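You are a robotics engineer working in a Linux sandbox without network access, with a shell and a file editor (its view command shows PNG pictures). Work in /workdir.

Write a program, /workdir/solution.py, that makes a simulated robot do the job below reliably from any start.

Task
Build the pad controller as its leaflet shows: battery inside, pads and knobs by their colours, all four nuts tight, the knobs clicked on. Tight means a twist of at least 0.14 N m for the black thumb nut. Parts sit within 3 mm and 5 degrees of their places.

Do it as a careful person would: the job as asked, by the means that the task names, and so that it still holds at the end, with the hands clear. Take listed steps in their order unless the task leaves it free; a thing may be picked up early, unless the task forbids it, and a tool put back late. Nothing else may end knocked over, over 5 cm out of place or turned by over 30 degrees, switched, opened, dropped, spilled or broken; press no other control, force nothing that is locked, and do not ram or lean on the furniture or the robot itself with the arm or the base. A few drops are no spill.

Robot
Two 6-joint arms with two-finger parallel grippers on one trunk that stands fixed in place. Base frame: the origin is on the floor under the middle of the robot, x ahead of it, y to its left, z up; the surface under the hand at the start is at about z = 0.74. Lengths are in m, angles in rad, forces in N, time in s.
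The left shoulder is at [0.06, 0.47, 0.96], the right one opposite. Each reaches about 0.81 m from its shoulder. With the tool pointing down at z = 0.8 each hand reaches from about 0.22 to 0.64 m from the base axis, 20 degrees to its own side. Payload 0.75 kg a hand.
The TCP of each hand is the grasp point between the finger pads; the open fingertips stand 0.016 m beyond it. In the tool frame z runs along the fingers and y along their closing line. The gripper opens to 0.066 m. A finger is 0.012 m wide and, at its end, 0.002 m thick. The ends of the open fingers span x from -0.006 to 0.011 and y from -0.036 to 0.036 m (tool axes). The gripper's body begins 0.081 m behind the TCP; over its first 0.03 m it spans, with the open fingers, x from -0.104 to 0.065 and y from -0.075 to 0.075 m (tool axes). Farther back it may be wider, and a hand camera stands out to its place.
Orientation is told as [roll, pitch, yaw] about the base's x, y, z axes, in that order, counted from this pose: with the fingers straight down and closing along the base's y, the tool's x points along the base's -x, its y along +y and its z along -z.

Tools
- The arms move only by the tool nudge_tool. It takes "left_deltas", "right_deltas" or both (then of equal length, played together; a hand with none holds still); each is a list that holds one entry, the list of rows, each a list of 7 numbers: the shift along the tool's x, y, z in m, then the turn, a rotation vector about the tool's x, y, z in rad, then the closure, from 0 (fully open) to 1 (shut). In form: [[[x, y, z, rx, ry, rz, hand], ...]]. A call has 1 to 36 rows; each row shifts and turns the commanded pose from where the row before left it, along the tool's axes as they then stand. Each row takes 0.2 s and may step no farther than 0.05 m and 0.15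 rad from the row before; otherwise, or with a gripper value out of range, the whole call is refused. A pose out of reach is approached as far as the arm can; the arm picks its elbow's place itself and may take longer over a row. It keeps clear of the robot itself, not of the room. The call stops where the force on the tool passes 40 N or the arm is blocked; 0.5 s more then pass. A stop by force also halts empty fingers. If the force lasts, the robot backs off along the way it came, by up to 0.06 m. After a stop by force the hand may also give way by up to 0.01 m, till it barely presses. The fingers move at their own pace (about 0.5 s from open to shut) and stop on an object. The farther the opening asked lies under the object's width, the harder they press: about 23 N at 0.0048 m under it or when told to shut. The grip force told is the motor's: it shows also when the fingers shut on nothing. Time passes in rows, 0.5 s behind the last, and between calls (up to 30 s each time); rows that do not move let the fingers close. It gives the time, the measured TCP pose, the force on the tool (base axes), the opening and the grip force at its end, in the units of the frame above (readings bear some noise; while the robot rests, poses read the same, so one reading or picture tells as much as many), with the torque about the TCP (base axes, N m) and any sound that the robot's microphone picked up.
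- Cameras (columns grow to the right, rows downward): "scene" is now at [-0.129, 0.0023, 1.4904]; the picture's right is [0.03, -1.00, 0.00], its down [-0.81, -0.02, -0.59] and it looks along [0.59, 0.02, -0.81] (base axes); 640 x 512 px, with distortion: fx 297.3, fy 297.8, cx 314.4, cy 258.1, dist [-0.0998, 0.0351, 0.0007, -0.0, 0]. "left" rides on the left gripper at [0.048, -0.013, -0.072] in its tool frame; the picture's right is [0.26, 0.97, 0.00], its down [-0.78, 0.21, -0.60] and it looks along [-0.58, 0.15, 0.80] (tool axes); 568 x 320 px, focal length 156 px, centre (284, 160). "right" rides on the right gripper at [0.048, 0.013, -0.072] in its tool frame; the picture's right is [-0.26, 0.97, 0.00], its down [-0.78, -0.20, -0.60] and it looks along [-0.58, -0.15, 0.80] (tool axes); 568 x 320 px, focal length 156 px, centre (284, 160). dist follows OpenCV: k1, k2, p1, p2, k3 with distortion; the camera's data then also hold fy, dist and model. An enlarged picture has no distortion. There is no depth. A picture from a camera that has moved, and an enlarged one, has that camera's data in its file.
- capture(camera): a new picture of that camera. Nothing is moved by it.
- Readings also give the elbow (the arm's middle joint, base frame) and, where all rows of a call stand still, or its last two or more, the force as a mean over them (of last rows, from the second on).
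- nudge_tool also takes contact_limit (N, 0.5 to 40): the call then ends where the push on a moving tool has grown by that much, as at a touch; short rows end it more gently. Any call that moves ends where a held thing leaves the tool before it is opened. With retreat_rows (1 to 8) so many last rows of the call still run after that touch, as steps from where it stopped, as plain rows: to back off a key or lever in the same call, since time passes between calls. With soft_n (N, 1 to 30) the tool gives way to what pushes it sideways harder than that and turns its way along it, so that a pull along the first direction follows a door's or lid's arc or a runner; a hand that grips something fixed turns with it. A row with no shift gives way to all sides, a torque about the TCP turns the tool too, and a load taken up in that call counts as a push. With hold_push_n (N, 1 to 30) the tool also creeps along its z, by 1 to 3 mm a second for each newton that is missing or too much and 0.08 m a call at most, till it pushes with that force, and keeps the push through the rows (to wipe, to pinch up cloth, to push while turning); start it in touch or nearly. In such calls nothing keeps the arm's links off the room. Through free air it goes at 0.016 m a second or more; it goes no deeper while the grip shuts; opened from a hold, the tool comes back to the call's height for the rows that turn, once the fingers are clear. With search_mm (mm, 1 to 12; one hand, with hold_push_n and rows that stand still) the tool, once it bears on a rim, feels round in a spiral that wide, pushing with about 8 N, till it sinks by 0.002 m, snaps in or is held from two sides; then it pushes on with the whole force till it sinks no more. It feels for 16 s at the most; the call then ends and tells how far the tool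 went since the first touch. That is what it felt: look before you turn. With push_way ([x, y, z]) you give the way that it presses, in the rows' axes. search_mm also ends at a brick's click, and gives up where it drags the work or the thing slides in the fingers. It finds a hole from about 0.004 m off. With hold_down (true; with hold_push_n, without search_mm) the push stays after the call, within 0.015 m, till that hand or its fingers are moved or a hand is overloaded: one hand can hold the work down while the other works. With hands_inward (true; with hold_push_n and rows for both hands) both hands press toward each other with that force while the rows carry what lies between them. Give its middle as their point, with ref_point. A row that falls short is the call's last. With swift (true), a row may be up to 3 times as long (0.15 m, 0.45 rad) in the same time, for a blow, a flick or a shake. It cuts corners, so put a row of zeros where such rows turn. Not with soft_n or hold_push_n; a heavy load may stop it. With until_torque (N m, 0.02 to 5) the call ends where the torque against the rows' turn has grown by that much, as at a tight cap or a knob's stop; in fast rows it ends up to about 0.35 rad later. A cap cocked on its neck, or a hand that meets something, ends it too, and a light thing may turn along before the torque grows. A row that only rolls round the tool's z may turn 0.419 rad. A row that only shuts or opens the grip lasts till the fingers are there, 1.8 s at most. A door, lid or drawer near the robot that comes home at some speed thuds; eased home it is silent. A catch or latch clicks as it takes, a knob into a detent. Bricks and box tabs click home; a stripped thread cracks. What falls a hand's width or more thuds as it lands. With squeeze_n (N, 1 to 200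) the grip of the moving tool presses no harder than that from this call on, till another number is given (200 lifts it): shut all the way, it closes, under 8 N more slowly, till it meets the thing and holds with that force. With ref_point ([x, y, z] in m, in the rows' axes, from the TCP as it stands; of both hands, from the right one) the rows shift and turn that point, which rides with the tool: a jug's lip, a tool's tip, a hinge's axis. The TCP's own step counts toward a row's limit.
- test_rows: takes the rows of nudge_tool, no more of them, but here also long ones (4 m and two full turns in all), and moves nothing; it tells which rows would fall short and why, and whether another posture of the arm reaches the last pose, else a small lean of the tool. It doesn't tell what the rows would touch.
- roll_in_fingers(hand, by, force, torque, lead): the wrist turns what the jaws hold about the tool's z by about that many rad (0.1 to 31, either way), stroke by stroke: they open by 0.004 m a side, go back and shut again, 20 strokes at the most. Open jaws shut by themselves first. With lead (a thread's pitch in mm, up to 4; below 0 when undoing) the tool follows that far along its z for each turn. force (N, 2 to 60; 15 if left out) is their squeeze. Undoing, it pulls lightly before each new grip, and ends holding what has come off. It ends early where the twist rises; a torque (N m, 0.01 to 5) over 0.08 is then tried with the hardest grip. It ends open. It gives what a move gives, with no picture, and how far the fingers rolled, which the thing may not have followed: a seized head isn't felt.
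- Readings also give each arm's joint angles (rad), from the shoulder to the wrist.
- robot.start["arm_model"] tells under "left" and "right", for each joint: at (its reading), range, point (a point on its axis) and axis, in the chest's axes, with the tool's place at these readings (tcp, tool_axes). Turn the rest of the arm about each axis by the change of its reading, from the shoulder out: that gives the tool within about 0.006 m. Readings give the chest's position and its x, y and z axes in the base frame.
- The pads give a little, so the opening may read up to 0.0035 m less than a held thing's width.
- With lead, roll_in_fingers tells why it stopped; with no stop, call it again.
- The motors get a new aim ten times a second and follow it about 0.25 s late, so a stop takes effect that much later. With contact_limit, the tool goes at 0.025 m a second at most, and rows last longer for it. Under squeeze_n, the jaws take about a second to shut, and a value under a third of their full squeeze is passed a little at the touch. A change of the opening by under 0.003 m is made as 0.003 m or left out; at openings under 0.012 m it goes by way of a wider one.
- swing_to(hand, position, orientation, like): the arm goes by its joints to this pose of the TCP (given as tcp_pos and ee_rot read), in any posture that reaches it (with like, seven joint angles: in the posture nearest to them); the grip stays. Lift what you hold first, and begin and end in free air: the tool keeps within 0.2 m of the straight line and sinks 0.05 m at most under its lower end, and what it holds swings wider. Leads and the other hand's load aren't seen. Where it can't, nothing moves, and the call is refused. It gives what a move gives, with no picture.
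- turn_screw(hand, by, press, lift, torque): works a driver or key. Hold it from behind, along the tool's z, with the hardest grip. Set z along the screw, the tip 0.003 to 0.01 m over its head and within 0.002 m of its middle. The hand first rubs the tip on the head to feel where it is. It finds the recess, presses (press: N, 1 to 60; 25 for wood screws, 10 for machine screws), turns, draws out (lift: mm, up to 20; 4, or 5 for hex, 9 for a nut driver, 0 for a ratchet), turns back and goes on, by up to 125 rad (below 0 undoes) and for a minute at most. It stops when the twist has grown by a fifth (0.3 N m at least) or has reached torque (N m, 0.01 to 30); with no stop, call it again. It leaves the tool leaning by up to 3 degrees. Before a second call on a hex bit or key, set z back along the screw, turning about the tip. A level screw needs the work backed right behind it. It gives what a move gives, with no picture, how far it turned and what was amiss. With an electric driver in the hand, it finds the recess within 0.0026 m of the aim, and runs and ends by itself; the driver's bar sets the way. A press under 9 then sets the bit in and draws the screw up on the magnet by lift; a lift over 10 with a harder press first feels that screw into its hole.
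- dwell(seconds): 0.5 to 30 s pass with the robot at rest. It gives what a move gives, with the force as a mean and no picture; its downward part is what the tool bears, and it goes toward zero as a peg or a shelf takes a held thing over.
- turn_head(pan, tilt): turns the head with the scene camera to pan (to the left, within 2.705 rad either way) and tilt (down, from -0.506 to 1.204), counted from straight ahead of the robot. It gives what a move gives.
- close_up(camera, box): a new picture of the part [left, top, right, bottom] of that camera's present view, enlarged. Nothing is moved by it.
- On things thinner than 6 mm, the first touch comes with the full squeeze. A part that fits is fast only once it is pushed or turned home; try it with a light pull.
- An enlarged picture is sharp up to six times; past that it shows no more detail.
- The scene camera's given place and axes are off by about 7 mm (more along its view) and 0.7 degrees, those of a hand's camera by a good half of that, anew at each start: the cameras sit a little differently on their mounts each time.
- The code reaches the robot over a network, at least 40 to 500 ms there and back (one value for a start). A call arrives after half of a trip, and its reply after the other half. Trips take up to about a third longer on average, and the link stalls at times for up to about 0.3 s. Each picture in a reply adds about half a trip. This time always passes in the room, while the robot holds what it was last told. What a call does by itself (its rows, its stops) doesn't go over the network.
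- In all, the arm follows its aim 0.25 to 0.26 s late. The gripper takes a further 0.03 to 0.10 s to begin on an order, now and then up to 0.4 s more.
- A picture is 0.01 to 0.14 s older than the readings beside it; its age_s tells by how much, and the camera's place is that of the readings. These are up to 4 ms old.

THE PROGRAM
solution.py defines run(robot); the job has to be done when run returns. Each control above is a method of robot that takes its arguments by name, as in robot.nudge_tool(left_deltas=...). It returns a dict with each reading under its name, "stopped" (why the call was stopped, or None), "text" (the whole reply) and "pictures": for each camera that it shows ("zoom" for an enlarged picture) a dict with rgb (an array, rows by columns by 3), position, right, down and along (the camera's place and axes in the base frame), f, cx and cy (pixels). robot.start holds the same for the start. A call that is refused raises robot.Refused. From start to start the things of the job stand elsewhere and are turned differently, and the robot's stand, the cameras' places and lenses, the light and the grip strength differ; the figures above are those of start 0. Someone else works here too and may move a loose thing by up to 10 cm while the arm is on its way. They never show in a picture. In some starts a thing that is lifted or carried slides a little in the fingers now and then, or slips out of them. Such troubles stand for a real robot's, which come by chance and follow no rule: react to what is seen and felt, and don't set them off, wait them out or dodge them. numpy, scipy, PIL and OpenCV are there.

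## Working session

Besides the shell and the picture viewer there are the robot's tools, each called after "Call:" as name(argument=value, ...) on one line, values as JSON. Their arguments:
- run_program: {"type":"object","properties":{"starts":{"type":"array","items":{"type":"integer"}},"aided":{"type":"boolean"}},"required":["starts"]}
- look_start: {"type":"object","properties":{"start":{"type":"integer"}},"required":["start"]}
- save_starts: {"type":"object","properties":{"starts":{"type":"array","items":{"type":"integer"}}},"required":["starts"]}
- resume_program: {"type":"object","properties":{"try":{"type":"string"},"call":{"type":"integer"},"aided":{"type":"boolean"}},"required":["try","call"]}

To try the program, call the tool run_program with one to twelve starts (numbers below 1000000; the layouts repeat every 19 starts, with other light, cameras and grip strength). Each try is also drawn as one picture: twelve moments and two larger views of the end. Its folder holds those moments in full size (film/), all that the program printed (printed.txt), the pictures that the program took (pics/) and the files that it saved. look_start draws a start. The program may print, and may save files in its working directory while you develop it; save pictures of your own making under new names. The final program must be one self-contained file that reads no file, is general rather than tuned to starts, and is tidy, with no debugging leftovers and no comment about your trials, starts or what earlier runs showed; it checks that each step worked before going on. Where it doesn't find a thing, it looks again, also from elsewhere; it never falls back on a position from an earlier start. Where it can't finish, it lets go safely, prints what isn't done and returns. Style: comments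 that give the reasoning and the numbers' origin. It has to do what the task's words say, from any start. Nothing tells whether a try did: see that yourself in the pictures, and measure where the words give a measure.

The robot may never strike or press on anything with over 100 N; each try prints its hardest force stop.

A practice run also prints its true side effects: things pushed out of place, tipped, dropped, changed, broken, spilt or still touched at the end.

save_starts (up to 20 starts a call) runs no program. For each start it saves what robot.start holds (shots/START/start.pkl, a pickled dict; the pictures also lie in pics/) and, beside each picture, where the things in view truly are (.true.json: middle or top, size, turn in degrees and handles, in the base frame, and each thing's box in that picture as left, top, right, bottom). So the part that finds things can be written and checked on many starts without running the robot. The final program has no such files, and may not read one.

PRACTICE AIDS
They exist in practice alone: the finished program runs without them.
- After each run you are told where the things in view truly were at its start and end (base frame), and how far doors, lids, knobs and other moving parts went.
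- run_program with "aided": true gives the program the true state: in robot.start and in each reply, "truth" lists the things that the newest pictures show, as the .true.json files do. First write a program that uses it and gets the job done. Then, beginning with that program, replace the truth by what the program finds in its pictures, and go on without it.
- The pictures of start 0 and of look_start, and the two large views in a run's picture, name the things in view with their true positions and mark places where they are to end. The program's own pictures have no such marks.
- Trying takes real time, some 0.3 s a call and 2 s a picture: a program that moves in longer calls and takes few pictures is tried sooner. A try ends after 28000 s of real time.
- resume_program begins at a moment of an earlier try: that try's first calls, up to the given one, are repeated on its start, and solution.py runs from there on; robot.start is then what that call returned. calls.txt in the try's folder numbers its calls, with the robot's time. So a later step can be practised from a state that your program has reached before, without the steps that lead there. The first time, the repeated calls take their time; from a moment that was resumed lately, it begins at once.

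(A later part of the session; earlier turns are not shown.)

```bash
cd /workdir && cat dev/src/60_arm.py dev/src/70_bench.py
```

```text
# ---------------------------------------------------------------------------------------------
# An arm: where its tool truly is, how to get it somewhere despite soft joints, and its camera.
# ---------------------------------------------------------------------------------------------

# Links and joint ranges as robot.start['arm_model'] gives them; the upper arm is cranked.
UPPER_ARM, FOREARM, HAND, CRANK = 0.30585, 0.3, 0.1998, 0.19595
# The ranges are narrowed to leave room for corrections; a straight elbow could make none.
LOWEST = np.array([-1.9, -1.2, CRANK + 0.3, -1.4, 0.45, -2.85])
HIGHEST = np.array([1.9, 1.15, 2.8, 1.4, 2.1, 2.85])
STIFFNESS = np.array([200, 450, 400, 150, 110, 30])  # N m per rad, from pressing on the bench
DOWNWARD = np.diag([-1.0, 1, -1])
WIDEST = 0.066
TIP = np.array([4, 0, 16]) * MM  # the middle of the fingers' ends, which lies off the roll axis


class Trouble(Exception):
    """A step didn't go as planned. The job lets go, looks again and plans anew."""


def finger_shape(gap):
    """The fingers' last 40 mm, measured on the hand camera's pictures."""
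    shape = Shape(0.8)
    for side in (-1, 1):
        shape.prism(rectangle(32.3, 15.6, 0.6, side * (gap / 2 / MM + 11.7)), -24, 16, 'black',
                    rectangle(10, 1.7, 4, side * (gap / 2 / MM + 0.8)), show='top side', crease=0)
    return shape


def hand_shape(gap):
    """The fingers at their full length, for what they hide."""
    shape = Shape()
    for side in (-1, 1):
        shape.prism(rectangle(52, 30, -2, side * (gap / 2 / MM + 21)), -59, 16,
                    top=rectangle(10, 1.7, 4, side * (gap / 2 / MM + 0.8)))
    return shape


class Arm:
    def __init__(self, robot, side):
        self.robot, self.side = robot, side
        self.shoulder, self.sign = SHOULDERS[side], 1 if side == 'right' else -1
        self.camera = Camera(robot, side, robot.start)
        # Joint zeros, bending at shoulder and elbow, the arm's base as the head sees it, camera mount.
        self.errors = Estimate(np.concatenate([
            np.array([0.9, 0.7, 0.7, 2, 2, 2, 0.4, 0.4]) * DEG, np.sqrt(np.diag(spread([12, 12, 5], 0.15))),
            np.sqrt(np.diag(spread(3.5, 0.35)))]))
        self.closure = 0.0
        self.snaps = 0  # how many were heard
        self.read(robot.start)
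        self.mount = inverse(self.forward(self.joints)) @ self.camera.start_pose
        self.aim = self.joints  # where the joints would be if nothing were in the way
        self.lean = np.zeros(6)  # -1 to 1: against which side of its friction each joint is driven
        self.command = self.command_for(self.aim)

    def read(self, reply):
        roll, pitch, yaw = reply[f'{self.side}_ee_rot']
        told = pose(rot_z(yaw) @ rot_y(pitch) @ rot_x(roll) @ DOWNWARD, reply[f'{self.side}_tcp_pos'])
        self.joints = self.backward(told)  # finer than the joint readings themselves
        self.gap = reply[f'{self.side}_finger_gap']
        self.force = np.array(reply[f'{self.side}_contact_force'])
        self.torque = np.array(reply[f'{self.side}_torque'])
        self.snaps += 'snap' in str(reply.get('heard'))
        return reply

    def forward(self, q):
        waist = rot_z(self.sign * q[0])
        forearm = waist @ rot_y(q[1] + q[2])
        hand = forearm @ rot_z(self.sign * q[3]) @ rot_y(q[4]) @ rot_z(self.sign * q[5])
        return pose(hand, self.shoulder + UPPER_ARM * (waist @ rot_y(q[1] + CRANK))[:, 2]
                    + FOREARM * forearm[:, 2] + HAND * hand[:, 2])

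    def backward(self, tools):
        """The elbow-up joints for any array of tool poses; out of reach, the elbow is all but straight."""
        along = tools[..., :3, 2]
        wrist = tools[..., :3, 3] - HAND * along - self.shoulder
        outward = unit(wrist * [1, 1, 0])
        cosine = (dot(wrist, wrist) - UPPER_ARM ** 2 - FOREARM ** 2) / (2 * UPPER_ARM * FOREARM)
        bend = np.arccos(np.clip(cosine, -1, 0.995))
        lift = (np.arctan2(dot(wrist, outward), wrist[..., 2])
                - np.arctan2(FOREARM * np.sin(bend), UPPER_ARM + FOREARM * np.cos(bend)))
        forearm = outward * np.sin(lift + bend)[..., None] + UP * np.cos(lift + bend)[..., None]
        sideways = cross(UP, outward)
        return np.stack([
            self.sign * np.arctan2(outward[..., 1], outward[..., 0]), lift - CRANK, bend + CRANK,
            self.sign * np.arctan2(dot(along, sideways), dot(along, cross(sideways, forearm))),
            np.arccos(np.clip(dot(along, forearm), -1, 1)),
            self.sign * np.arctan2(dot(tools[..., :3, 1], forearm), -dot(tools[..., :3, 0], forearm))], -1)

    def misreading(self, q, errors):
        return errors[:6] + self.load(q) * [0, errors[6], errors[7], 0, 0, 0]

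    @staticmethod
    def load(q):
        """The arm's own weight on shoulder and elbow, as shares of that at full stretch."""
        load = np.zeros_like(q)
        load[..., 2] = np.sin(q[..., 1] + q[..., 2])
        load[..., 1] = 0.52 * np.sin(q[..., 1] + CRANK) + 0.48 * load[..., 2]
        return load

    def base(self, errors):
        return moved(pose(at=self.shoulder), errors[8:14]) @ pose(at=-self.shoulder)

    def tool_at(self, q, errors=None):
        errors = self.errors.value if errors is None else errors
        return self.base(errors) @ self.forward(q + self.misreading(q, errors))

    def joints_for(self, tools):
        """The joint readings at which the tool truly has these poses."""
        q = self.backward(inverse(self.base(self.errors.value)) @ tools)
        return q - self.misreading(q - self.misreading(q, self.errors.value), self.errors.value)

    def room(self, tools):
        """How far (rad) the joints stay inside their ranges; below zero a pose is out of reach."""
        q = self.joints_for(tools)
        return np.minimum(q - LOWEST, HIGHEST - q).min(-1)

    @property
    def tool(self):
        return self.tool_at(self.joints)

    @property
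    def rolled(self):
        return self.sign * self.aim[5]

    def eye_in_hand(self, errors):
        return moved(self.mount, errors[14:])

    def eye(self, errors):
        return self.tool_at(self.joints, errors) @ self.eye_in_hand(errors)

    def view(self, points):
        return self.camera.view(self.eye(self.errors.value), points)

    @property
    def cover(self):
        return hand_shape(self.gap), self.tool, 0.7 * MM

    def command_for(self, q):
        """The pose to ask for so that the joints come to rest at q.

        Each joint sags under the arm's weight and trails by its friction; both were measured by
        driving the joints to and fro.
        """
        load = self.load(q)
        sag = load * [0, 0.025, 0.0077, 0, 0, 0]
        friction = np.abs(load) * [0, 0.018, 0.0075, 0, 0, 0] + [0.0027, 0, 0, 0.0025, 0.0033, 0.0023]
        return self.forward(q - sag + self.lean * friction)

    def follow(self, path, learn=1.0):
        """Go through a list of joint readings, one each 0.2 s.

        The share `learn` of what the joints then fall short of is added to later moves. In touch
        with something that must be none, since it would only press harder.
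        """
        rows = []
        for q in path:
            # A joint that isn't to move is left in the middle of its friction, where it stays put.
            self.lean, self.aim = np.clip(0.7 * self.lean + (q - self.aim) / 0.0008, -1, 1), q
            rows += self.rows_to_aim()
        self.send(rows)
        self.aim = self.aim + learn * (self.joints - self.aim)
        self.command = self.command_for(self.aim)

    def rows_to_aim(self):
        last, self.command = self.command, self.command_for(self.aim)
        whole = twist_between(last, self.command)
        pieces = 1 + int(max(norm(whole[:3]) / 0.049, norm(whole[3:]) / 0.149))  # a row's limits
        stops = [moved(last, whole * k / pieces) for k in range(pieces + 1)]
        return [twist_between(a, b).tolist() for a, b in zip(stops, stops[1:])]

    def send(self, rows):
        for first in range(0, len(rows), 36):
            deltas = [[[*row, self.closure] for row in rows[first:first + 36]]]
            reply = self.read(self.robot.nudge_tool(**{f'{self.side}_deltas': deltas}))
            if reply['stopped']:  # the robot then takes the measured pose for its command
                self.aim, self.lean, self.command = self.joints, np.zeros(6), self.forward(self.joints)
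                raise Trouble(f"the {self.side} arm {reply['stopped'].split(';')[0]}")

    def relax(self):
        """Stop pressing, and stay here."""
        self.aim, self.lean = self.joints, np.zeros(6)
        self.send(self.rows_to_aim())

    def roll(self, angle):
        """Turn the last joint alone, which may go faster than the others."""
        count = 1 + int(abs(angle) / 0.415)
        self.aim = self.aim + [0, 0, 0, 0, 0, self.sign * angle]
        self.command = self.command @ upright(0, 0, 0, angle)
        self.send([[0, 0, 0, 0, 0, float(angle) / count]] * count)

    def push(self, force):
        """Aim so far past where the joints are that their springs press straight down with this force."""
        rise = np.array([self.forward(self.joints + step)[2, 3] for step in 1e-5 * np.eye(6)])
        torques = -force * (rise - self.forward(self.joints)[2, 3]) / 1e-5
        self.follow(np.linspace(self.aim, self.joints + torques / STIFFNESS, 4)[1:], learn=0)

    def line(self, a, b, speed=0.15):
        """Joints along a straight line between two tool poses, setting off and arriving gently."""
        qa, qb = self.joints_for(a), self.joints_for(b)
        count = 1 + int(max(norm(b[:3, 3] - a[:3, 3]) / (0.2 * speed), np.abs(qb - qa)[3:].max() / 0.1))
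        share = np.arange(1, count + 1)[:, None] / count
        share = (share + share * share * (3 - 2 * share)) / 2
        tools = a + share[:, None] * (b - a)
        tools[:, :3, 2] = unit(tools[:, :3, 2])
        path = self.joints_for(tools)
        path[:, 5:] = qa[5] + share * (qb[5] - qa[5])  # the roll can't pass its stop
        return list(path)

    def move(self, *goals, speed=0.15, learn=1.0):
        stops = [self.tool_at(self.aim), *goals]
        self.follow([q for a, b in zip(stops, goals) for q in self.line(a, b, speed)], learn)

    def settle(self, goal, tolerance, points=(TIP,), least=1):
        """Go to a pose and correct until the tool's `points` are there; height matters less.

        Each move lands some 0.7 mm off by chance, so the corrections are averaged.
        """
        for count in range(1, 8):
            self.move(goal, speed=0.06, learn=max(1 / count, 0.35) if least > 1 or count > 1 else 0.7)
            miss = norm((apply(self.tool, points) - apply(goal, points)) * [1, 1, 0.3]).max()
            if miss < tolerance and count >= least:
                break
        return miss

    def open_to(self, gap):
        """Takes effect with the next move."""
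        self.closure = float(np.clip(1 - gap / WIDEST, 0, 1))

    def fingers_to(self, gap):
        self.open_to(gap)
        self.send([[0] * 6])

    def learn_fingers(self):
        """Find where the camera sits from where it sees the fingers."""
        frame = level(rectangle(0.03, self.gap + 0.03), TIP[2])
        view = self.camera.view(self.eye_in_hand(self.errors.value), frame)
        noise = spread(0.1, 0.3)
        found = fit(view, finger_shape(self.gap), pose(), self.errors.doubt(self.eye_in_hand, pose()) + 9 * noise,
                    budget=8000)
        return found.support > 0.7 and self.errors.learn(self.eye_in_hand, pose(), found, noise)

    def learn_joints(self, shape, at):
        """Find how the joints misread from how the camera sees a thing that the head has located."""
        view = self.view(apply(self.tool, WIDE_FRAME))
        noise = spread(0.6, 0.15)
        doubt = self.errors.doubt(self.eye, at) + 9 * noise
        found = fit(view, shape, at, doubt, [self.cover], 8000)
        for share in (0.25, 0.06):
            if found.support < 0.8:
                found = fit(view, shape, found.at, share * doubt, [self.cover], 8000)
        return found.support > 0.6 and self.errors.learn(self.eye, at, found, noise)


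WIDE_FRAME = np.array([[50, -100, 20], [50, 100, 20], [-60, 0, 16]]) * MM  # all but the fingers' roots


# ---------------------------------------------------------------------------------------------
# What is where, as the head camera sees it. The head stays still, so its frame is the world's.
# ---------------------------------------------------------------------------------------------

class Slot:
    """A part's place in the case, with heights (mm) of its underside.

    It sits at `z`, first meets something at `entry` and is taken down by hand to `let_go`, or to
    no more than `enough` over that.
    """

    def __init__(self, kind, spot, z, entry, let_go, enough):
        self.kind, self.enough = kind, enough * MM
        self.entry, self.let_go = (entry - z) * MM, (let_go - z) * MM
        self.at = pose(at=np.array([*spot, z]) * MM)
        self.filled = None  # the pose in the case of the part that was seen to sit here
        self.done = False  # a nut has also to be tight, and a knob to have clicked


def leaflet():
    """Pads slide down their domes alone. The plate drops the last bit: the pads leave the fingers no room."""
    return ([Slot(BATTERY, (0, 0), FLOOR_TOP, BAY_TOP, FLOOR_TOP, 1.3),
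             Slot(BOARD, (0, 0), POST_TOP, STUD_TOP, POST_TOP, 3)]
            + [Slot(PADS[colour], spot, BOARD_TOP, BOARD_TOP + 6, BOARD_TOP, 3)
               for colour, spot in zip(PAD_COLOURS, SWITCHES)]
            + [Slot(PLATE, (0, 0), WALL_TOP, STUD_TOP, STUD_TOP - 6, 2.5)]
            + [Slot(NUT, spot, PLATE_TOP, STUD_TOP, STUD_TOP - 6, 2) for spot in STUDS]
            + [Slot(KNOBS[colour], spot, PLATE_TOP + 0.5, SHAFT_TOP, SHAFT_TOP - 7.5, 3.5)
               for colour, spot in zip(KNOB_COLOURS, SHAFTS)])


class Bench:
    def __init__(self, robot):
        robot.turn_head(pan=0, tilt=0.88)  # puts the kit in the middle of the picture
        self.head = Camera(robot, 'scene', robot.capture(camera='scene'))
        self.errors = Estimate(np.sqrt(np.diag(spread([6, 6, 12], 0.6))))
        self.slots = leaflet()
        self.case, self.loose = None, []
        self.ground = self.clutter = np.zeros(PLAN_SIZE, bool)

    def eye(self, errors):
        return moved(self.head.start_pose, errors)

    def view(self, points, margin=0.0):
        return self.head.view(self.eye(self.errors.value), framed(points, margin))

    @property
    def parts(self):
        return [self.case, *self.loose]

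    def fill(self, slot, at):
        """Note that a part sits at this pose in the case, or with None that it doesn't.

        The parts have some play, so the case goes by the edges of its topmost large part alone.
        """
        slot.filled = at
        layers = [(CASE, pose())] + [(other.kind, other.filled) for other in self.slots if other.filled is not None]
        top = [kind for kind, _ in layers if kind.large][-1]
        self.case.shape = Shape(top.shape.spacing)
        for kind, where in layers:
            self.case.shape.add(kind.shape, where, kind is top)

    def locate(self, plan, kind, shape, guess):
        """A large part's pose near a guess, from a close-up of it, or None."""
        tilt = 0.3 if kind is CASE else 6
        doubt = self.errors.doubt(self.eye, guess) + spread([3, 3, 0.5], [tilt, tilt, 3])
        ray = np.append(unit(apply(inverse(guess), plan.eye)), np.zeros(3))
        doubt += np.outer(ray, ray) * (0.002 if kind is CASE else 0.02) ** 2
        view = self.view(apply(guess, kind.corners), 0.012)
        found = fit(view, shape, guess, doubt, budget=5000)
        guesses = [found.at]
        if kind is CASE:
            guesses = [plan.gold_end_first(found.at)] if self.slots[1].filled is None else guesses
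        found = fit(view, shape, guesses[0], spread(1.5, 0.7))
        return found if found.support > 0.62 else None

    def find_large(self, plan, kind, known):
        """Look where the part was, then wherever the plan shows something like it."""
        shape, top, offset = kind.shape, kind, pose()
        if kind is CASE and known:
            shape = known.shape
            for slot in self.slots:
                if slot.kind.large and slot.filled is not None:
                    top, offset = slot.kind, slot.at
        height = TABLE + offset[2, 3] if kind is CASE else STAND_TOP
        elsewhere = (guess @ inverse(offset) for guess in plan.large_guesses(top, height))
        for guess in itertools.chain([known.at] if known else [], elsewhere):
            found = self.locate(plan, kind, shape, guess)
            if found:
                return found
        return None

    def level_head(self, plan):
        """The case and the plate on its stand lie level at known heights: that sets the camera right."""
        for kind, z in ((CASE, TABLE), (PLATE, STAND_TOP)):
            found = self.find_large(plan, kind, None)
            if found:
                self.errors.learn(self.eye, upright(*found.at[:2, 3], z, yaw_of(found.at)), found,
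                                  spread([100, 100, 0.3], [0.05, 0.05, 30]))
        for view in plan.views:
            view.at = self.eye(self.errors.value)
        return Plan(plan.views)

    def survey(self):
        plan = Plan([self.view(level(rectangle(0.64, 0.42, 0.52, y), TABLE)) for y in (0.36, -0.36, 0)])
        if self.case is None:
            plan = self.level_head(plan)
        found = self.find_large(plan, CASE, self.case)
        if not found:
            raise Trouble('the case is not to be seen')
        self.case = self.case or Part(CASE, found.at)
        self.case.at, self.case.lost = found.at, False
        wanted = [slot.kind for slot in self.slots if slot.filled is None]
        before, self.loose = {part.kind: part for part in self.loose}, []
        for kind in (kind for kind in wanted if kind.large):
            found = self.find_large(plan, kind, before.get(kind))
            if found:
                self.loose.append(Part(kind, found.at))
        for part in plan.small_parts([kind for kind in wanted if not kind.large], self.parts):
            if part.kind in wanted:
                wanted.remove(part.kind)
                self.loose.append(part)
        self.map_ground(plan)

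    def map_ground(self, plan):
        """Sort the bench into ground, which is free but for the kit's parts, and other people's things."""
        bare = plan.bare(self.parts)
        top = paint(np.zeros(PLAN_SIZE, np.uint8), PLAN_POINTS[bare], 1) > 0
        sheets = [part for part in self.loose if part.kind.large]
        standing = [part for part in self.parts if part not in sheets]
        ground = np.uint8(bare | plan.blot(standing, 7 * MM))
        self.ground = top & (cv2.morphologyEx(ground, cv2.MORPH_CLOSE, disc(5 * MM)) > 0)
        self.clutter = top & ~self.ground & ~plan.blot(sheets, 4 * MM)

    def heights(self, without, margin):
        """The plan of how high things reach, widened by a margin."""
        heights = np.float32(TABLE + 0.02 * self.clutter)  # stands and piano keys are no higher
        solids = [apply(part.at, corners) for part in self.parts if part is not without
                  for corners in part.shape.solids]
        for corners in sorted(solids, key=lambda corners: corners[:, 2].max()):
            paint(heights, corners, corners[:, 2].max())
        return cv2.dilate(heights, disc(margin))
```

```bash
cd /workdir && cat dev/src/75_planning.py dev/traced.py dev/tail.py dev/build.py
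```

```text
# ---------------------------------------------------------------------------------------------
# Planning. Pointing straight down, the hands don't reach the case where it stands, and they share
# only a small patch of the bench. So the case is first brought nearer, hands may lean, and a part
# that one hand can't take all the way is set down where the other can.
# ---------------------------------------------------------------------------------------------

UPRIGHT_REACH, LEANING_REACH = 0.578, 0.66  # from a shoulder, with the elbow still well bent
LEANS = np.array([0, 10, -10, 20, -20, 28, -28, 36, -36]) * DEG


class Grip:
    """A way to hold a part: the fingertips meet at `spot` (mm) and lean about their closing line."""

    def __init__(self, spot, yaw, lean, width, cost=0.0, centred=False):
        pinch = (TIP - [0, 0, 4 * MM]) * [not centred, 1, 1]
        self.tool = pose(rot_z(yaw * DEG) @ rot_y(lean) @ DOWNWARD, np.array(spot) * MM) @ pose(at=-pinch)
        self.tool[2, 3] += (4 * np.cos(lean) + 5 * abs(np.sin(lean)) - 4) * MM  # the tips' corners go no lower
        self.lean, self.width = lean, width * MM
        self.cost = cost + (lean / (30 * DEG)) ** 2


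def grips_of(kind):
    """Places as (spot, yaw, width, cost); the cost grows with the lever that the weight gets."""
    if kind is CASE:
        places = [((x, side * 70.6, 22), 0, 2.8, abs(x) / 60) for side in (-1, 1) for x in (-50, -25, 0, 25, 50)]
        places += [((side * 98.6, y, 22), 90, 2.8, 0.3 + abs(y) / 60) for side in (-1, 1) for y in (-25, 0, 25)]
    elif kind is BOARD:
        places = [((x, 45, 6.6), 0, 12.3, abs(x) / 30) for x in (-29, 0, 29)] + [((0, 45, 6.6), 90, 12.3, 1.5)]
    elif kind is PLATE:
        places = [((x, -20, 2), 0, 15, 0.2) for x in (-18, 18)] + [((x, 2, 2), 90, 7, abs(x) / 50) for x in (-36, 0, 36)]
    else:
        places = [((0, 0, {'battery': 10, 'pad': 9, 'nut': 9, 'knob': 7.5}[kind.name]), 0, kind.size[1] / MM, 0)]
    return [Grip(spot, yaw + more, lean, width, cost, centred=kind is NUT and lean == 0)
            for spot, yaw, width, cost in places for more in ((0, 180) if kind.turns == 1 else (0,)) for lean in LEANS]


def outline_points(outline, spacing):
    return np.vstack([np.linspace(a, b, 1 + int(norm(b - a) / spacing), endpoint=False)
                      for a, b in zip(outline, np.roll(outline, -1, 0))])


def hand_points(gap, spacing=4 * MM):
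    """Points all round the fingers, and round the gripper's body as the task gives it."""
    rings = [level(rectangle(0.169, 0.15, -0.0195), -0.078), level(rectangle(0.04, 0.07, 0.048), -0.066)]
    for corners in hand_shape(gap).solids:
        rings += [corners[4:] + share * (corners[:4] - corners[4:]) for share in (0, 0.05, 0.1, 0.16, 0.25, 0.4, 0.6)]
    return np.vstack([outline_points(ring, spacing) for ring in rings])


def depth_in(heights, tools, points):
    """How deep the deepest of the points is in the things on the bench, for each tool pose."""
    spots = points @ np.swapaxes(tools[..., :3, :3], -1, -2) + tools[..., None, :3, 3]
    return (heights[cells(spots)] - spots[..., 2]).max(-1)


class Move:
    """One hand takes a part, whose pose counts as `start`, and puts it at `goal`."""

    def __init__(self, cost, arm, grip, start, goal):
        self.cost, self.arm, self.grip, self.start, self.goal = cost, arm, grip, start, goal


class Planner:
    def __init__(self, bench, arms):
        self.bench, self.arms = bench, arms

    @staticmethod
    def strain(arm, kind, grips, at, heights=None, spare=0.0):
        """The cost of holding a part at `at`, by (..., variant, grip); infinite where it can't be."""
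        tools = (at[..., None, :, :] @ kind.variants)[..., None, :, :] @ np.array([grip.tool for grip in grips])
        room = np.minimum(arm.room(tools), arm.room(raised(tools, 0.045)) + 0.03)
        cost = np.where(room > 0, ramp(room, 0.3, 0) ** 2 + [grip.cost / 2 for grip in grips], np.inf)
        if heights is not None:
            for k, grip in enumerate(grips):
                depth = depth_in(heights, tools[:, k], hand_points(grip.width + 2 * spare))
                cost[:, k] += np.where(depth > 0, 3 + depth / MM, 0)
            # The camera should be on the side where there is more of a large thing to see.
            cost -= 2 * dot(tools[..., :3, 0], at[:3, 3] - tools[..., :3, 3]) * kind.large
        return cost, tools

    def ends(self, arm, part, grips, goal, into_case):
        heights = self.bench.heights(part, 1.5 * MM)
        first, first_tools = self.strain(arm, part.kind, grips, part.at, heights, PICK_SPARE)
        last, last_tools = self.strain(arm, part.kind, grips, goal, heights if into_case and part.kind is not PLATE else None,
                                       RELEASE_SPARE)
        if into_case:
            last += 0.5 - 5 * dot(last_tools[..., :3, 0], self.bench.case.at[:3, 3] - goal[:3, 3])
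            if part.kind.round:  # nuts are turned and knobs pushed along the fingers
                last[:, [grip.lean != 0 for grip in grips]] = np.inf
        return first, last, arm.joints_for(first_tools)[..., 5], arm.joints_for(last_tools)[..., 5]

    def direct(self, part, goal, into_case):
        """The best way to take a part to its goal in one go, or None."""
        grips, moves = grips_of(part.kind), []
        for arm in self.arms:
            first, last, first_roll, last_roll = self.ends(arm, part, grips, goal, into_case)
            cost = first[:, None] + last + 0.05 * np.abs(first_roll[:, None] - last_roll)
            i, j, k = np.unravel_index(cost.argmin(), cost.shape)
            variants = part.kind.variants
            moves.append(Move(cost[i, j, k], arm, grips[k], part.at @ variants[i], goal @ variants[j]))
        best = min(moves, key=lambda move: move.cost)
        return best if np.isfinite(best.cost) else None

    def free_poses(self, part, reserved):
        """Poses on the bench at which the part has room, and how much more room than it needs."""
        free = np.uint8(self.bench.ground & (self.bench.heights(part, 0) < TABLE + MM))
        for corners in reserved:
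            paint(free, corners, 0)
        clearance = cv2.distanceTransform(free, cv2.DIST_L2, 3) * CELL
        step = 0.02 if part.kind.turns > 1 else 0.025
        yaws = np.arange(0, 360 / part.kind.turns, 30) * DEG
        poses = np.array([upright(x, y, TABLE, yaw) for x in np.arange(0.28, 0.62, step)
                          for y in np.arange(-0.4, 0.4, step) for yaw in yaws])
        spare = clearance[cells(footprints(poses, part.kind))].min(-1) - (0.008 if part.kind.large else 0.016)
        return poses[spare > 0], spare[spare > 0]

    def by_way_of(self, part, goal, into_case, reserved=()):
        """The best move to a free place from which one more move gets the part to its goal."""
        case = self.bench.case
        unseen = [] if part is case else [np.vstack([case.corners, case.corners + [0.04, 0, 0]])]
        poses, spare = self.free_poses(part, [*reserved, *unseen])
        grips = grips_of(part.kind)
        there, onward = np.full((2, len(poses)), np.inf)
        for arm in self.arms:
            first, last = (cost.min(0) for cost in self.ends(arm, part, grips, goal, into_case)[:2])
            for k in np.flatnonzero(np.isfinite(np.minimum(first, last))):
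                cost = self.strain(arm, part.kind, grips[k:k + 1], poses)[0].min((1, 2), initial=np.inf)
                there, onward = np.minimum(there, first[k] + cost), np.minimum(onward, cost + last[k])
        way = norm(poses[:, :3, 3] - part.at[:3, 3]) + norm(poses[:, :3, 3] - goal[:3, 3])
        cost = there + onward + way + 0.7 * ramp(spare, 0.02, 0)
        if not np.isfinite(cost).any():
            return None
        move = self.direct(part, poses[cost.argmin()], False)
        move.cost = cost.min()
        return move

    def next_move(self, part, goal, into_case):
        """The move to make now, and whether it ends at the goal."""
        direct = self.direct(part, goal, into_case)
        if direct and direct.cost < 3.5:
            return direct, True
        detour = self.by_way_of(part, goal, into_case)
        if not direct and not detour:
            raise Trouble(f'no hand can get the {part.kind} to its place')
        if direct and (not detour or direct.cost < detour.cost + 1.5):
            return direct, True
        return detour, False

    def place_for_load(self, arm, part, held):
        """Where to put down a part that is in the hand: where it came from, or as near there as is free."""
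        under = self.bench.heights(part, 3 * MM)[cells(footprints(part.origin[None], part.kind))]
        if arm.room(part.origin @ inverse(held)) > -0.1 and (part.kind.large or under.max() < TABLE + MM):
            return part.origin
        poses = self.free_poses(part, [])[0]
        poses = (poses[:, None] @ part.kind.variants).reshape(-1, 4, 4)
        poses = poses[arm.room(poses @ inverse(held)) > 0.1]
        return min(poses, key=lambda at: norm(twist_between(part.origin, at) * [1, 1, 1, 0, 0, 0.02]),
                   default=part.origin)

    def stretch(self, points):
        """How far points are from each shoulder, over the ground."""
        return np.array([norm((points - apply(arm.base(arm.errors.value), arm.shoulder))[..., :2]) for arm in self.arms])

    def in_the_way(self, case_poses, part):
        local = (part.middle - case_poses[..., None, :3, 3]) @ case_poses[..., :3, :3]
        beyond = norm(np.maximum(np.abs(local[..., 0, :2]) - CASE.size[:2] / 2, 0))
        return beyond < norm(part.kind.size[:2]) / 2 + 0.014

    def awkwardness(self, poses, leeway=0.0):
        """For poses of the case, roughly how many hand-overs the rest of the job would take."""
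        cost = np.zeros(len(poses))
        for slot in (slot for slot in self.bench.slots if not slot.done):
            spot = slot.at[:3, 3] + [0, 0.045 * (slot.kind is BOARD), 0]
            over = self.stretch(poses[:, :3, :3] @ spot + poses[:, :3, 3])
            over -= UPRIGHT_REACH if slot.kind.round else LEANING_REACH - 0.03 * slot.kind.large
            cost += np.where(over.min(0) > leeway, np.inf, 0.3 * ramp(over.min(0), -0.03, 0))
            places = [part.middle for part in self.bench.loose if part.kind.name == slot.kind.name]
            if places:
                nearer = self.stretch(np.mean(places, 0)).argmin()
                cost += (4 if slot.kind.large else 0.6) * ramp(over[nearer], -0.04, 0.01)
        return cost

    def working_place(self):
        """Where to put the case so that every step is in reach and little has to be cleared."""
        case = self.bench.case
        poses = np.array([upright(x, y, TABLE, yaw) for x in np.arange(0.32, 0.54, 0.01)
                          for y in np.arange(-0.24, 0.2, 0.015) for yaw in np.arange(0, 360, 10) * DEG])
        cost = self.awkwardness(poses)
        poses, cost = poses[np.isfinite(cost)], cost[np.isfinite(cost)]
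        clearance = cv2.distanceTransform(np.uint8(self.bench.ground), cv2.DIST_L2, 3) * CELL
        spare = clearance[cells(footprints(poses, CASE))].min(-1)
        cost += np.where(spare > 0.006, ramp(spare, 0.03, 0), np.inf)
        cost += sum(0.8 * self.in_the_way(poses, part) for part in self.bench.loose if not part.kind.large)
        cost += 0.6 * np.abs(wrap(np.arctan2(poses[:, 1, 0], poses[:, 0, 0]) - yaw_of(case.at)))
        cost += 3 * norm(poses[:, :3, 3] - case.at[:3, 3])
        for part, offset in [(case, pose())] + [(part, slot.at) for slot in self.bench.slots
                                                for part in self.bench.loose if part.kind is slot.kind and part.kind.large]:
            best = np.argsort(cost)[:600]
            poses, cost = poses[best], cost[best]
            grips, carry = grips_of(part.kind), np.full(len(poses), 6.0)
            for arm in self.arms:
                first = self.strain(arm, part.kind, grips, part.at)[0]
                carry = np.minimum(carry, (first + self.strain(arm, part.kind, grips, poses @ offset)[0]).min((1, 2)))
            cost += carry
        if not np.isfinite(cost).any():
            raise Trouble('there is no room for the case within reach')
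        return poses[cost.argmin()]


def footprints(poses, kind):
    grid = np.array([[x, y, 0] for x in np.linspace(-0.5, 0.5, 3 + 10 * kind.large)
                     for y in np.linspace(-0.5, 0.5, 3 + 6 * kind.large)]) * kind.size
    return grid @ np.swapaxes(poses[:, :3, :3], 1, 2) + poses[:, None, :3, 3]


PICK_SPARE, RELEASE_SPARE = 4.5 * MM, 2.2 * MM  # between each open finger and the part
TRACE_IN=['seat','tighten','click','run_down']; TRACE_OUT=['vantage','gauge','nip','holds_fast']


# ======================= development only: tracing and resuming =======================
import pickle, time, os, sys, traceback, io
cv2.setNumThreads(1)
np.set_printoptions(precision=1, suppress=True, linewidth=220)
class _Dev: n=0; pic=0; depth=0; truth=None; t=0
_D=_Dev()
def _log(*a):
    print(f'{_D.n:4d} {_D.t:6.0f}','  '*_D.depth+' '.join(str(x) for x in a),file=_D.txt,flush=True)
def _p(T): return f'({T[0,3]*1e3:.1f} {T[1,3]*1e3:.1f} {T[2,3]*1e3-740:.1f} y{yaw_of(T if T[2,2]>0 else T[:3,:3]@DOWNWARD)/DEG:.1f} t{min(tilt_of(T),np.pi-tilt_of(T))/DEG:.1f})'
def _s(x):
    if isinstance(x,np.ndarray): return _p(x) if x.shape==(4,4) else f'arr{x.shape}'
    if isinstance(x,Part): return f'{x.kind}{_p(x.at)}'
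    if isinstance(x,Arm): return x.side
    if isinstance(x,Slot): return f'slot {x.kind} {x.at[:2,3]*1e3}'
    if isinstance(x,Fit): return f'fit{_p(x.at)} s{x.support:.2f}'
    if isinstance(x,Move): return f'move {x.arm.side} c{x.cost:.1f} lean{x.grip.lean/DEG:.0f} at{apply(x.grip.tool,TIP)*1e3} gy{yaw_of(x.grip.tool[:3,:3]@DOWNWARD)/DEG:.0f} ->{_p(x.goal)}'
    if isinstance(x,(float,np.floating)): return f'{x*1e3:.2f}'
    if isinstance(x,tuple): return ' '.join(map(_s,x))
    if isinstance(x,(Kind,bool,np.bool_,str,int)) or x is None: return str(x)
    return '.'
class _Rec:
    def __init__(s,robot): s._r=robot; s.start=robot.start; s.Refused=robot.Refused; s._f=open('log.pkl','wb')
    def __getattr__(s,name):
        f=getattr(s._r,name)
        def g(**kw):
            t=time.time(); _D.n+=1
            r=f(**kw); _D.t=r.get('time',_D.t)
            q={k:v for k,v in r.items() if k!='pictures'}
            q['pictures']={c:{k:v for k,v in p.items() if k!='rgb'} for c,p in r.get('pictures',{}).items()}
            if q['pictures']: _D.pic+=1; _D.truth=r.get('truth'); _D.cam=kw.get('camera')
            pickle.dump((_D.n,name,kw,q,time.time()-t),s._f); s._f.flush()
            odd={k:v for k,v in q.items() if k not in _D.keys and k!='truth' and 'allow a turn' not in k and 'mean' not in k}
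            if r.get('stopped') or (odd and not q['pictures']): _log('!!',name,r.get('stopped'),odd)
            return r
        return g
def _trace(cls,name,extra=None,enter=False):
    if not hasattr(cls,name): return
    f=getattr(cls,name)
    def g(self,*a,**k):
        args=' '.join(_s(x) for x in a)
        if enter: _log('>',name,args); _D.depth+=1
        n=_D.n; c=time.process_time()
        try: r=f(self,*a,**k)
        except Trouble as t:
            if not hasattr(t,'told'): t.told=1; _log('TROUBLE',name,t)
            raise
        finally: _D.depth-=enter
        c=time.process_time()-c
        if not enter or extra: _log(name,'' if enter else args,'=',_s(r),extra(self,*a) if extra else '',f'[{_D.n-n} calls]' if _D.n-n>1 else '',f'[{c:.1f} cpu]' if c>1 else '')
        return r
    setattr(cls,name,g)
def _true(part):
    if not _D.truth: return ''
    c=[t for t in _D.truth if t['name'].endswith(part.kind.name) and norm(t['centre']-part.middle)<0.05]
    if not c: return ''
    t=min(c,key=lambda t:norm(t['centre']-part.middle)); return f"true-est {(t['centre']-part.middle)*1e3} y{t['yaw']} t{t['tilt']}"
def _held(s,a,*r):
    h=s.held; return f'held tip-in-part {apply(inverse(h),TIP)*1e3} up-in-tool {np.arcsin(h[:2,2])/DEG} gap {a.gap*1e3:.1f} {_true(s.load)}' if s.load else ''
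_fit=fit
def fit(view,shape,guess,covariance,covers=(),*a,**k):
    r=_fit(view,shape,guess,covariance,covers,*a,**k)
    fr=sys._getframe(1); who=fr.f_code.co_qualname
    if 'try_small' not in who:
        o=Outline(view,shape,r.at,covers,700)
        pickle.dump((view.pic,who,r.support,o.pixels.astype('f4'),view.at,guess,covariance,r.at),_D.fits); _D.fits.flush()
        _log(f'  fit#{view.pic} {who.split(".")[-1]} s{r.support:.2f} L{r.length*1e3:.0f} d{twist_between(guess,r.at)/np.r_[[MM]*3,[DEG]*3]}')
    return r
_vi=View.__init__
def _vinit(s,*a): _vi(s,*a); s.pic=_D.pic
View.__init__=_vinit
for _n in 'calibrate pick set_down mount bring_case_near step let_go look_round'.split()+TRACE_IN: _trace(Job,_n,enter=True)
for _n in TRACE_OUT: _trace(Job,_n)
_trace(Job,'sight',lambda s,a,p,*r:_p(p.at)+' '+_true(p)); _trace(Job,'sight_load',_held)
_lo=Job.lower; Job.lower=lambda s,*a:_lo(*a) if _lo.__code__.co_varnames[0]!='self' else _lo(s,*a)
_trace(Job,'lower',lambda s,a,*r:f'F{a.force} tool{_p(a.tool)}'); _trace(Job,'is_seated',lambda s,a,p,*r:_p(p.at)+' '+_true(p))
_trace(Arm,'push',lambda s,*a:f'F{s.force} tool{_p(s.tool)}'); _trace(Arm,'roll',lambda s,*a:f'Tz {s.torque[2]:.2f} gap {s.gap*1e3:.1f} tool{_p(s.tool)}'); _trace(Arm,'settle'); _trace(Arm,'fingers_to',lambda s,*a:f'gap {s.gap*1e3:.1f} tool{_p(s.tool)}')
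_trace(Arm,'learn_fingers'); _trace(Arm,'learn_joints')
for _n in ('next_move','working_place','by_way_of'): _trace(Planner,_n)
_trace(Bench,'survey',lambda s,*a:'; '.join(_s(p) for p in s.parts),enter=True)
_KINDS={str(k):k for k in [CASE,BOARD,PLATE,BATTERY,NUT,*PADS.values(),*KNOBS.values()]}
class _P(pickle.Pickler):
    def persistent_id(s,o):
        if isinstance(o,_Rec): return 'robot'
        if isinstance(o,Kind): return 'k:'+str(o)
        if isinstance(o,Shape): return 's:'+next((n for n,k in _KINDS.items() if k.shape is o),'case')
        if isinstance(o,type) and globals().get(o.__name__) is o: return 'c:'+o.__name__
class _U(pickle.Unpickler):
    def persistent_load(s,i): return _D.robot if i=='robot' else _KINDS[i[2:]] if i[0]=='k' else _KINDS[i[2:]].shape if i[0]=='s' else globals()[i[2:]]
def _restore(path):
    job=Job.__new__(Job); job.__dict__.update(_U(open(path,'rb')).load())
    old=job.bench.slots; job.bench.slots=leaflet()
    for a,b in zip(old,job.bench.slots):
        b.__dict__.update({k:v for k,v in a.__dict__.items() if k in('filled','done')})
        if b.filled is not None: b.filled=b.at; b.done=b.done or not b.kind.round
    for arm in job.arms: arm.__dict__.setdefault('snaps',0); arm.__dict__.setdefault('command',arm.command_for(arm.aim))
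    for p in job.bench.parts: p.__dict__.setdefault('origin',p.at)
    job.bench.fill(job.bench.slots[0],job.bench.slots[0].filled); return job
class _Stop(Exception): pass
_step=Job.step
def _saving_step(self,slot,*a):
    k=self.bench.slots.index(slot)
    with open(f'state_{_D.n:04d}_slot{k}.pkl','wb') as f: _P(f).dump(self.__dict__)
    if k>=STOP_AT: raise _Stop()
    return _step(self,slot,*a)
Job.step=_saving_step
_run=run
def run(robot):
    _D.txt=open('trace.txt','w'); _D.fits=open('fits.pkl','wb'); _D.keys=set(robot.start); _D.robot=robot=_Rec(robot); t=time.time()
    try:
        if RESUME:
            _D.n=int(os.path.basename(RESUME).split('_')[1]); job=_restore(RESUME)
            (globals().get('experiment') or Job.build)(job)
        else: _run(robot)
    except _Stop: pass
    except Exception: _log(traceback.format_exc()); print(traceback.format_exc()[-700:])
    print(f'calls {_D.n} pics {_D.pic} real {time.time()-t:.0f} cpu {time.process_time():.0f}')
"""build.py: dev/sol.py only.  build.py dev [stop=N] [resume=statefile] [exp=file]: traced solution.py.  build.py final"""
import glob,sys,os
src=''.join(open(f).read() for f in sorted(glob.glob('/workdir/dev/src/*.py')))
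open('/workdir/dev/sol.py','w').write(src)
o=dict(a.split('=') for a in sys.argv[2:])
tail=f"\nSTOP_AT={o.get('stop',99)}\nRESUME={o.get('resume') and os.path.abspath(o['resume'])!r}\n"+open('/workdir/dev/traced.py').read()+open('/workdir/dev/tail.py').read()+(open(o['exp']).read() if 'exp' in o else '')
head="import os\nos.environ['OPENBLAS_NUM_THREADS']='1'\n"
open('/workdir/dev/soldev.py','w').write(head+src+tail)
if len(sys.argv)>1: open('/workdir/solution.py','w').write(src if sys.argv[1]=='final' else head+src+tail)
compile(src+tail,'s','exec')
```

```bash
cd /workdir && python dev/build.py dev && free -m && df -h /workdir | tail -1 && du -sh runs
```

```text
               total        used        free      shared  buff/cache   available
Mem:            3984         254        3813          13          81        3730
Swap:              0           0           0
/dev/vda        252G  1.9G   80G   3% /
405M	runs
```

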